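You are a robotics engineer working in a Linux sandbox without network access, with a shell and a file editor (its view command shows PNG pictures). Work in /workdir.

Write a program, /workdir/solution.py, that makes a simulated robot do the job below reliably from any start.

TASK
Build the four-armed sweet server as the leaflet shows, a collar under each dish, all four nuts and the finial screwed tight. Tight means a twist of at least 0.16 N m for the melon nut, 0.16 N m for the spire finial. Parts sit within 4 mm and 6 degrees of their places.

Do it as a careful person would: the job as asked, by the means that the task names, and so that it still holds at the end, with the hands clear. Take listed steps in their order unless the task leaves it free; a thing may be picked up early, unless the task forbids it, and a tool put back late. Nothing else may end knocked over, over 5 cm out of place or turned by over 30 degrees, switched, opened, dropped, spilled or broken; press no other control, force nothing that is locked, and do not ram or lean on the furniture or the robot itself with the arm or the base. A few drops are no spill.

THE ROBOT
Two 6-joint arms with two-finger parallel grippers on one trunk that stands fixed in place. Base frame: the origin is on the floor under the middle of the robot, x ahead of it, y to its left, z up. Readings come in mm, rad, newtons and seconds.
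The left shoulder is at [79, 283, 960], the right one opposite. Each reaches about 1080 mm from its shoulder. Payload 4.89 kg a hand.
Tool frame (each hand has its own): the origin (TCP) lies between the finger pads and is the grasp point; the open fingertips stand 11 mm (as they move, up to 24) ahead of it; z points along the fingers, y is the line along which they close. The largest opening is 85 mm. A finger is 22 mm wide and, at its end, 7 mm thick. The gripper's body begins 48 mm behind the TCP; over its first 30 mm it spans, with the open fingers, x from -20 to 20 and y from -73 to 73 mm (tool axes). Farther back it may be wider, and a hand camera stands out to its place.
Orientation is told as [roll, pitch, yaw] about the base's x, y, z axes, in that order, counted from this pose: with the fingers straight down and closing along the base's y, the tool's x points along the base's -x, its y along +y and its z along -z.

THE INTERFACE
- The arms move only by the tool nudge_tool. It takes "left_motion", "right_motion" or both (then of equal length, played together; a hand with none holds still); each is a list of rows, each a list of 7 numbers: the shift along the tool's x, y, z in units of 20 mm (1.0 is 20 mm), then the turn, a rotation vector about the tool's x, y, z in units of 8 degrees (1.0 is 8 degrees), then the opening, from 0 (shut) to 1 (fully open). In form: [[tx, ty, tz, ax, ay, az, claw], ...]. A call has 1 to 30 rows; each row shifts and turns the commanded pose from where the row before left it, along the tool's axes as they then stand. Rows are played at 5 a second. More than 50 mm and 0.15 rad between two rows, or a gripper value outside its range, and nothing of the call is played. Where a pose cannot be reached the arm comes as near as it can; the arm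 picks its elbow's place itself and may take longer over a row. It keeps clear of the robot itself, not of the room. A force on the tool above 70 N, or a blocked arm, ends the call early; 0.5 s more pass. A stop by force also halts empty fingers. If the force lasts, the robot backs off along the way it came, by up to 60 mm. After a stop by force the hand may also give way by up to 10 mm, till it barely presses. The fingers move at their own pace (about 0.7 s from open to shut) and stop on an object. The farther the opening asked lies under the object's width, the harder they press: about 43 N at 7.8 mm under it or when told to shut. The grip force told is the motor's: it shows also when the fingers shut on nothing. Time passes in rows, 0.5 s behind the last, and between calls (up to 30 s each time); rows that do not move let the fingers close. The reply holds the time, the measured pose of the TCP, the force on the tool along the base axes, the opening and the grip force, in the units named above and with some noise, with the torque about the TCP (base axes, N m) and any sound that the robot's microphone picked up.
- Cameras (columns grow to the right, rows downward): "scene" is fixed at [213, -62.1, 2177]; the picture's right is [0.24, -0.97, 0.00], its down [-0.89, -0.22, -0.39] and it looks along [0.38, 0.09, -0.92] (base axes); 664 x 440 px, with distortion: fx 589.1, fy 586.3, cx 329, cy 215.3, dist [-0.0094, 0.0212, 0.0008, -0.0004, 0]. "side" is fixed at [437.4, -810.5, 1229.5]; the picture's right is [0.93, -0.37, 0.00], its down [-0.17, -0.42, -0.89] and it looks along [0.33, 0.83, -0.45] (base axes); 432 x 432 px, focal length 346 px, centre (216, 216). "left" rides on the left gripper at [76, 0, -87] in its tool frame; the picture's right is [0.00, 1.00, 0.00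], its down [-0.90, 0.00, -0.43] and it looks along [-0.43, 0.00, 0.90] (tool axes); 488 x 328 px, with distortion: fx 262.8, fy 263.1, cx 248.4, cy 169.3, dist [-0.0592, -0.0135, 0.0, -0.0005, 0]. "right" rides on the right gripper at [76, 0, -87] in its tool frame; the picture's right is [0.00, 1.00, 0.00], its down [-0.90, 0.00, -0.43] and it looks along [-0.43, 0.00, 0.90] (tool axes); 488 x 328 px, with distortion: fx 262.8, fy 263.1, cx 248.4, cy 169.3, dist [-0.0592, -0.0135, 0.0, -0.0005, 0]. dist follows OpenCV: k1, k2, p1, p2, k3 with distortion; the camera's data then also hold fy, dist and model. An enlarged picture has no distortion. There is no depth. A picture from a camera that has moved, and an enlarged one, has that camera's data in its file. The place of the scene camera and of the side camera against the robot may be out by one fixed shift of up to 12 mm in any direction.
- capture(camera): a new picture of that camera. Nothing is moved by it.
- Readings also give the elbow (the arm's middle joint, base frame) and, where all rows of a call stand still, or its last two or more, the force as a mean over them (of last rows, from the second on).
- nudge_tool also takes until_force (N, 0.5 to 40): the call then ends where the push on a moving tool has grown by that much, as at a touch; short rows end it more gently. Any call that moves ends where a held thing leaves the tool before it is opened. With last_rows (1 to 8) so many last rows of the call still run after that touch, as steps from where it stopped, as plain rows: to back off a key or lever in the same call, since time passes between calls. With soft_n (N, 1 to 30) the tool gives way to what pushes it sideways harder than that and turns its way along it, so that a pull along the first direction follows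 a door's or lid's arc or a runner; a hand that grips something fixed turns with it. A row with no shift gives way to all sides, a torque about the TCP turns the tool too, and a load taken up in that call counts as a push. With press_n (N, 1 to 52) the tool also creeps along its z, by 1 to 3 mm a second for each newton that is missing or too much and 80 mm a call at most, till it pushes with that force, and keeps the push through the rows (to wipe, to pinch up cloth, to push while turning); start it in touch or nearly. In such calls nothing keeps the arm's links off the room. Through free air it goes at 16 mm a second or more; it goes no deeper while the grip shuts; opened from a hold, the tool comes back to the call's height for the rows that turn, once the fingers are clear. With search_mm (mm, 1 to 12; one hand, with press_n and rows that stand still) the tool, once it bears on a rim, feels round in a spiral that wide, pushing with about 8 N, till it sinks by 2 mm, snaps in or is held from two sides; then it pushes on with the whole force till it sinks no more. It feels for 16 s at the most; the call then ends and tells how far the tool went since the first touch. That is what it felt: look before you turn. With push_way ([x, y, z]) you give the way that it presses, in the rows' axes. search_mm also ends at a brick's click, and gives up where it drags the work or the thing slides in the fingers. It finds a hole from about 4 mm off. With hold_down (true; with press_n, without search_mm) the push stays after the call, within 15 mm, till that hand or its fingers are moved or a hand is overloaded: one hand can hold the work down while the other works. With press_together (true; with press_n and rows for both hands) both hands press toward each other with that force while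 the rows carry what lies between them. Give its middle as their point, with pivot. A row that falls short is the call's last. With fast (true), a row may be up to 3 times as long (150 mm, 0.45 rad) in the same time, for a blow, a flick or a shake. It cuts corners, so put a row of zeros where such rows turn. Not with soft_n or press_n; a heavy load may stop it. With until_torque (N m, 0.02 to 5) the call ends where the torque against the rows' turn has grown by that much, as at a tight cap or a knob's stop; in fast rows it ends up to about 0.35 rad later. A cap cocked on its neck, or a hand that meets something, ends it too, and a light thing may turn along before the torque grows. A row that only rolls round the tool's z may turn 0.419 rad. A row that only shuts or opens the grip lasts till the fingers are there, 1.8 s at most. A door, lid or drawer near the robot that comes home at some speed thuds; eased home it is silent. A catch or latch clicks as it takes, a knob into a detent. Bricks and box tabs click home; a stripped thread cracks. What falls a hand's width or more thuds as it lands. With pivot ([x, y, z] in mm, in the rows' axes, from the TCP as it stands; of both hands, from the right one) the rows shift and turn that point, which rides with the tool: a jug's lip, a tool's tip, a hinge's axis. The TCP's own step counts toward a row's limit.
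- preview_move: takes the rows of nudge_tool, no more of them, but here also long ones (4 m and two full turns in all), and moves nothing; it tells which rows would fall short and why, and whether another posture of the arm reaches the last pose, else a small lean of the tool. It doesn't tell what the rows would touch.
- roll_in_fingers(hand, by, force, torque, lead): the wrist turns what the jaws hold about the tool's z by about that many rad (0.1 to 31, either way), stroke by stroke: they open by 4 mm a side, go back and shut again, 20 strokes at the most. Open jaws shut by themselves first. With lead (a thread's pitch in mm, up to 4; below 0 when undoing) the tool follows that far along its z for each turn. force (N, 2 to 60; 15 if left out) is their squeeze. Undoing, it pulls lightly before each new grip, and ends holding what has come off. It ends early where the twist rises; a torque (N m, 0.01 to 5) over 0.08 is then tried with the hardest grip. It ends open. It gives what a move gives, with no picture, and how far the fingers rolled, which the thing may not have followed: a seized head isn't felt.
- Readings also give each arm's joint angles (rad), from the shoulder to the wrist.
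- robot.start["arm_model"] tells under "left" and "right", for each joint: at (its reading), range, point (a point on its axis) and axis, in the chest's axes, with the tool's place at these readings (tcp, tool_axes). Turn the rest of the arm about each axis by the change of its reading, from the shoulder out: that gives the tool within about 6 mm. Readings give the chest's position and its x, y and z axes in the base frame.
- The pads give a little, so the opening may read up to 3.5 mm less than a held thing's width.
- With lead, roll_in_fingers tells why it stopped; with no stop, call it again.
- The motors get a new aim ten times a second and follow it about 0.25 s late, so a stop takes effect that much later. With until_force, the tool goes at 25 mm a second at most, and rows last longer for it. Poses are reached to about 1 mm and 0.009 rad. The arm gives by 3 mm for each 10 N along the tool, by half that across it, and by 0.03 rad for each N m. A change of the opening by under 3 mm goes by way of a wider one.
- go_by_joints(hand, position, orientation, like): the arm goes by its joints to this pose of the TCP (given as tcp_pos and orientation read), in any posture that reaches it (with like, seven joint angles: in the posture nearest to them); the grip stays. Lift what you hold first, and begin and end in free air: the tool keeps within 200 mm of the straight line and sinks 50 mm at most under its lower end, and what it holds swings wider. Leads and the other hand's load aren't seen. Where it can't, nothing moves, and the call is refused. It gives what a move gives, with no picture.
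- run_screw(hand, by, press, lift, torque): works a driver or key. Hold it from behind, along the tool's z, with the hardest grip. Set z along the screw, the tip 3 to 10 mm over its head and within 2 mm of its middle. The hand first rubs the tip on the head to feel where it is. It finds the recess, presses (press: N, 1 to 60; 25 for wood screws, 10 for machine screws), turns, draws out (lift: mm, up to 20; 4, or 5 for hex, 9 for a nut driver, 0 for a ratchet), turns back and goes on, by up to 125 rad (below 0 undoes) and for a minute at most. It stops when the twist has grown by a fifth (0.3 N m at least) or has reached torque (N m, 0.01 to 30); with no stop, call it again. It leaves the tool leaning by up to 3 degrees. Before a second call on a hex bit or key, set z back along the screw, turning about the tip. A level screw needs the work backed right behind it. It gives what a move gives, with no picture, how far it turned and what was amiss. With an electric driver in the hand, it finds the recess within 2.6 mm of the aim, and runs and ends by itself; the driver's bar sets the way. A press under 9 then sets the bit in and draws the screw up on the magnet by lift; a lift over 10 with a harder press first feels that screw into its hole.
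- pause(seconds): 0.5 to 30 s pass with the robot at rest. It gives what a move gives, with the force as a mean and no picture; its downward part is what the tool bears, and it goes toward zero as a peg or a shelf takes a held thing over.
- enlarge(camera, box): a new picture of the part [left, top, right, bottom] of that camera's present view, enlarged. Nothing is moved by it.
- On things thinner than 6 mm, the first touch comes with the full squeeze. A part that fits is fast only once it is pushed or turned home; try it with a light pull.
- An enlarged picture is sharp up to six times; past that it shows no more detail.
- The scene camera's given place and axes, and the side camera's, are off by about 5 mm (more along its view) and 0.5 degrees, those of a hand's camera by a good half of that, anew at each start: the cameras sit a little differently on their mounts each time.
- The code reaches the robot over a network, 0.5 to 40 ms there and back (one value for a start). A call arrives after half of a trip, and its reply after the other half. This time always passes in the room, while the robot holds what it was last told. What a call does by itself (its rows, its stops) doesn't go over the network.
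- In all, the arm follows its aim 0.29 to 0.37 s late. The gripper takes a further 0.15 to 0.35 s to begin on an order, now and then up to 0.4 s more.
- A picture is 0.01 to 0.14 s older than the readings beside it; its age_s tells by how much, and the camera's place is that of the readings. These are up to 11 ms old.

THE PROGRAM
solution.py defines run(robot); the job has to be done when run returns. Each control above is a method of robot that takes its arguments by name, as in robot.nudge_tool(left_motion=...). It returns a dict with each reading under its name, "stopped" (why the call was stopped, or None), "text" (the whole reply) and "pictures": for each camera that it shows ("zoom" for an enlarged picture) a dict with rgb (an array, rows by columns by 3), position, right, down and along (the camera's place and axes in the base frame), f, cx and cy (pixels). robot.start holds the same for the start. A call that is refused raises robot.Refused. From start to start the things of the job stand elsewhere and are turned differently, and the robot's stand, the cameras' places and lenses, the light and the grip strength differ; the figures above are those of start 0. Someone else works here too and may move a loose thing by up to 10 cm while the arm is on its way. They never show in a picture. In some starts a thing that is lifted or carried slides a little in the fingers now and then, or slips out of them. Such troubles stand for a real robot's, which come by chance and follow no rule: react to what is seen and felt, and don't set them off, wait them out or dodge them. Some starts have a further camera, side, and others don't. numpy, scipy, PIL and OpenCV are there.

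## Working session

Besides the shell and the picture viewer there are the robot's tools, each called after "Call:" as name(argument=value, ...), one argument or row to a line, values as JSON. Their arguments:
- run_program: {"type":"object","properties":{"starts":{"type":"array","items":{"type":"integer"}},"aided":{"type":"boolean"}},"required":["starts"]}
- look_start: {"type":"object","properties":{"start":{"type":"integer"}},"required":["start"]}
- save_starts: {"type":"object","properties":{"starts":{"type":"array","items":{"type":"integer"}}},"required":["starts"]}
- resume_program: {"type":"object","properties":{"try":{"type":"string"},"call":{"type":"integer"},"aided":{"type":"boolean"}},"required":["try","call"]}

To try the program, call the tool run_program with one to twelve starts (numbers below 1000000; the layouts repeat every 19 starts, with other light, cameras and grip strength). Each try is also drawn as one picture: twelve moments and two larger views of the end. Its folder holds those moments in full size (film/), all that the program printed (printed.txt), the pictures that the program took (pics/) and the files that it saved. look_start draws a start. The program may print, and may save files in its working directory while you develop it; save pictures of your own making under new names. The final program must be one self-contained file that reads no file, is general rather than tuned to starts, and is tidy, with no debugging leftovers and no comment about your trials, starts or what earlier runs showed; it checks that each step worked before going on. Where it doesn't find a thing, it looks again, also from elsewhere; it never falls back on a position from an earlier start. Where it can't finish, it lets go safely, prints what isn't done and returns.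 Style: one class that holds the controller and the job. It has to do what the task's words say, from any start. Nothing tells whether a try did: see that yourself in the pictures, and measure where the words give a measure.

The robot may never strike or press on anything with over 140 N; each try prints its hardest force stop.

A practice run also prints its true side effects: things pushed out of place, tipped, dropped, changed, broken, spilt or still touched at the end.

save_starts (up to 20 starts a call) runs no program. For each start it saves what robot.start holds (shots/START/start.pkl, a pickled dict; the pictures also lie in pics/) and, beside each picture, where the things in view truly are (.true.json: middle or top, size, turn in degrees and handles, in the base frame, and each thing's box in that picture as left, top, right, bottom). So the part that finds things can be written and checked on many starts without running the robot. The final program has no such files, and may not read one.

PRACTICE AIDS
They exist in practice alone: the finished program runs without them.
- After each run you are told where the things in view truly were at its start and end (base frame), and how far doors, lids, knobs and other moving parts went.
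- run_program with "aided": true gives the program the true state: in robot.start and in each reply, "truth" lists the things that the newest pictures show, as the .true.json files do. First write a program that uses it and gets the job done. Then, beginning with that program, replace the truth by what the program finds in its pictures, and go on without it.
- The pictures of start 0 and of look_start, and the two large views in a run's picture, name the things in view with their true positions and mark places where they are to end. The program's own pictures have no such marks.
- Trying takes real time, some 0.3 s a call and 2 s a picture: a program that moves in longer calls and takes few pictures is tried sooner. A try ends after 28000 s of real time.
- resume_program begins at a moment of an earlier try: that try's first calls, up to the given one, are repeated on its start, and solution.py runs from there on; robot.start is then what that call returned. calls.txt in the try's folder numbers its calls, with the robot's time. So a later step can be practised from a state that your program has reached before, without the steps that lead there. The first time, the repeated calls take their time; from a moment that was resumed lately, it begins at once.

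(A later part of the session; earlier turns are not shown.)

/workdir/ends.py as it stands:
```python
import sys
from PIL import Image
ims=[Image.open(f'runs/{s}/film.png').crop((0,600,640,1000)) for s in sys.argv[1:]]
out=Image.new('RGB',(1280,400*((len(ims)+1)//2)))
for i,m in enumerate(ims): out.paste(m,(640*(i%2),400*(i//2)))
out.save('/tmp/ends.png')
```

```bash
cd /workdir; cmp solution.py safe_v4.py && echo same; python ends.py 046_start{382,410,444,483}; grep -n "open(\|print(\|^import\|^from\|^class" solution.py; grep -n "#" solution.py | grep -v "# ---" | cut -c1-150; python - <<'EOF'
import ast,re
src=open('solution.py').read();t=ast.parse(src)
names=[n.name for n in ast.walk(t) if isinstance(n,ast.FunctionDef)]+[x.id for n in t.body if isinstance(n,ast.Assign) for tg in n.targets for x in ast.walk(tg) if isinstance(x,ast.Name)]+[a.asname or a.name for n in t.body if isinstance(n,(ast.Import,ast.ImportFrom)) for a in n.names]
print('unused:',[n for n in set(names) if len(re.findall(r'\b'+n+r'\b',src))<2], 'lines',src.count('\n'))
EOF
```

```text
same
6:from collections import Counter
7:from itertools import groupby, product, takewhile
8:from types import SimpleNamespace as Record
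10:import cv2
11:import numpy as np
12:from numpy.linalg import inv, norm
13:from scipy.optimize import least_squares
14:from scipy.spatial import cKDTree
15:from scipy.spatial.distance import cdist
16:from scipy.spatial.transform import Rotation
840:class Builder:
1064:            print("Not found: " + ", ".join(self.lacking()))
1832:            print(f"Setback: {trouble}")
1843:            print("The hands aren't clear.")
1846:        print("Not done: " + ", ".join(left) if left else "The sweet server is built.")
170:# How an arm may hang, tipped outward, if its peg has only caught in the socket's mouth.
206:WALLS = {"small dish": 38.0, "large dish": 53.0}  # how far out the middle of a dish's wall is
209:# How parts stand and, after that, how they lie: rotation vectors in degrees.
273:# What the next part on a pin rests on, in the frame of the part below it.
276:# The leaflet's steps after the base: which part goes on which posts. Posts 0 to 3 are the sockets
277:# with their arms' studs, post 4 is the rod.
631:# A hand's frame is its tool frame turned so that z points back to the wrist and the camera sits at -x.
638:AMPLE = 13.0        # room enough to pass at speed
639:SIDESTEPS = [np.zeros(3)] + [25 * level(a * 45 * DEG) for a in range(8)]  # to get out from under things
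768:# A turned part's pinches are for when it stands, when it lies and when it is upside down.
780:# The base is too heavy to lift. It is slid, held low by its hub with the hand leaning clear of the rod.
783:# The edge of the shut fingertips on an arm's shoulder, right over its peg.
821:OPENING = 9.0       # how much wider than a part the fingers open
822:HOVER = 60.0        # how far a hand stands back from its grip to look
823:LIFT = 28.0         # how far a part is lifted straight up before it is carried
824:GOOD_FIT = 0.52     # the share of a part's edges that has to be seen
825:WIDE = (2.5, 1.6, 1.0, 0.6, 0.5)  # how far off edges are sought, round by round
826:PATIENCE = 45       # so many actions may pass with no part mounted; a setback counts as three
828:TIGHT = 0.16        # N m
829:TWIST_NOISE = 0.02  # N m
830:PITCH = 1.0         # of the threads
831:THREAD = 6.1        # how far above its seat a nut's thread takes
832:STROKE = 2.8        # how far the wrist turns either way from its middle when screwing
833:# Where a hand stands to see one part from many sides: yaw and lean in degrees, then the offset.
837:NUDGES = [np.zeros(3)] + [1.2 * level(a * 60 * DEG) for a in range(6)]  # where to feel for a pin
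1306:                    if part.kind != "arm" and not plumb(targets[0]):  # a round part is laid with the pinch level
1546:            # It is too flat to be stood up in the fingers, so it is tipped till it settles the right way.
unused: ['__init__'] lines 1850
```

View /tmp/ends.png

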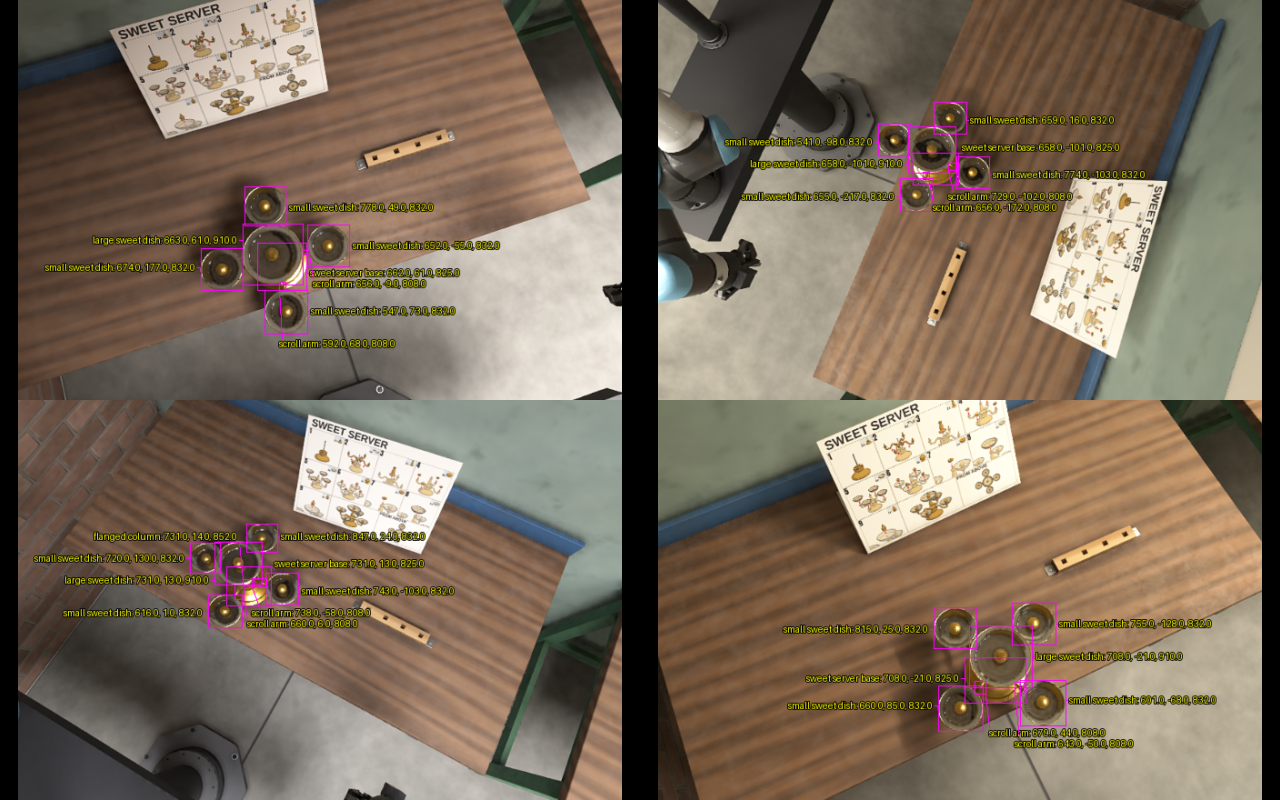

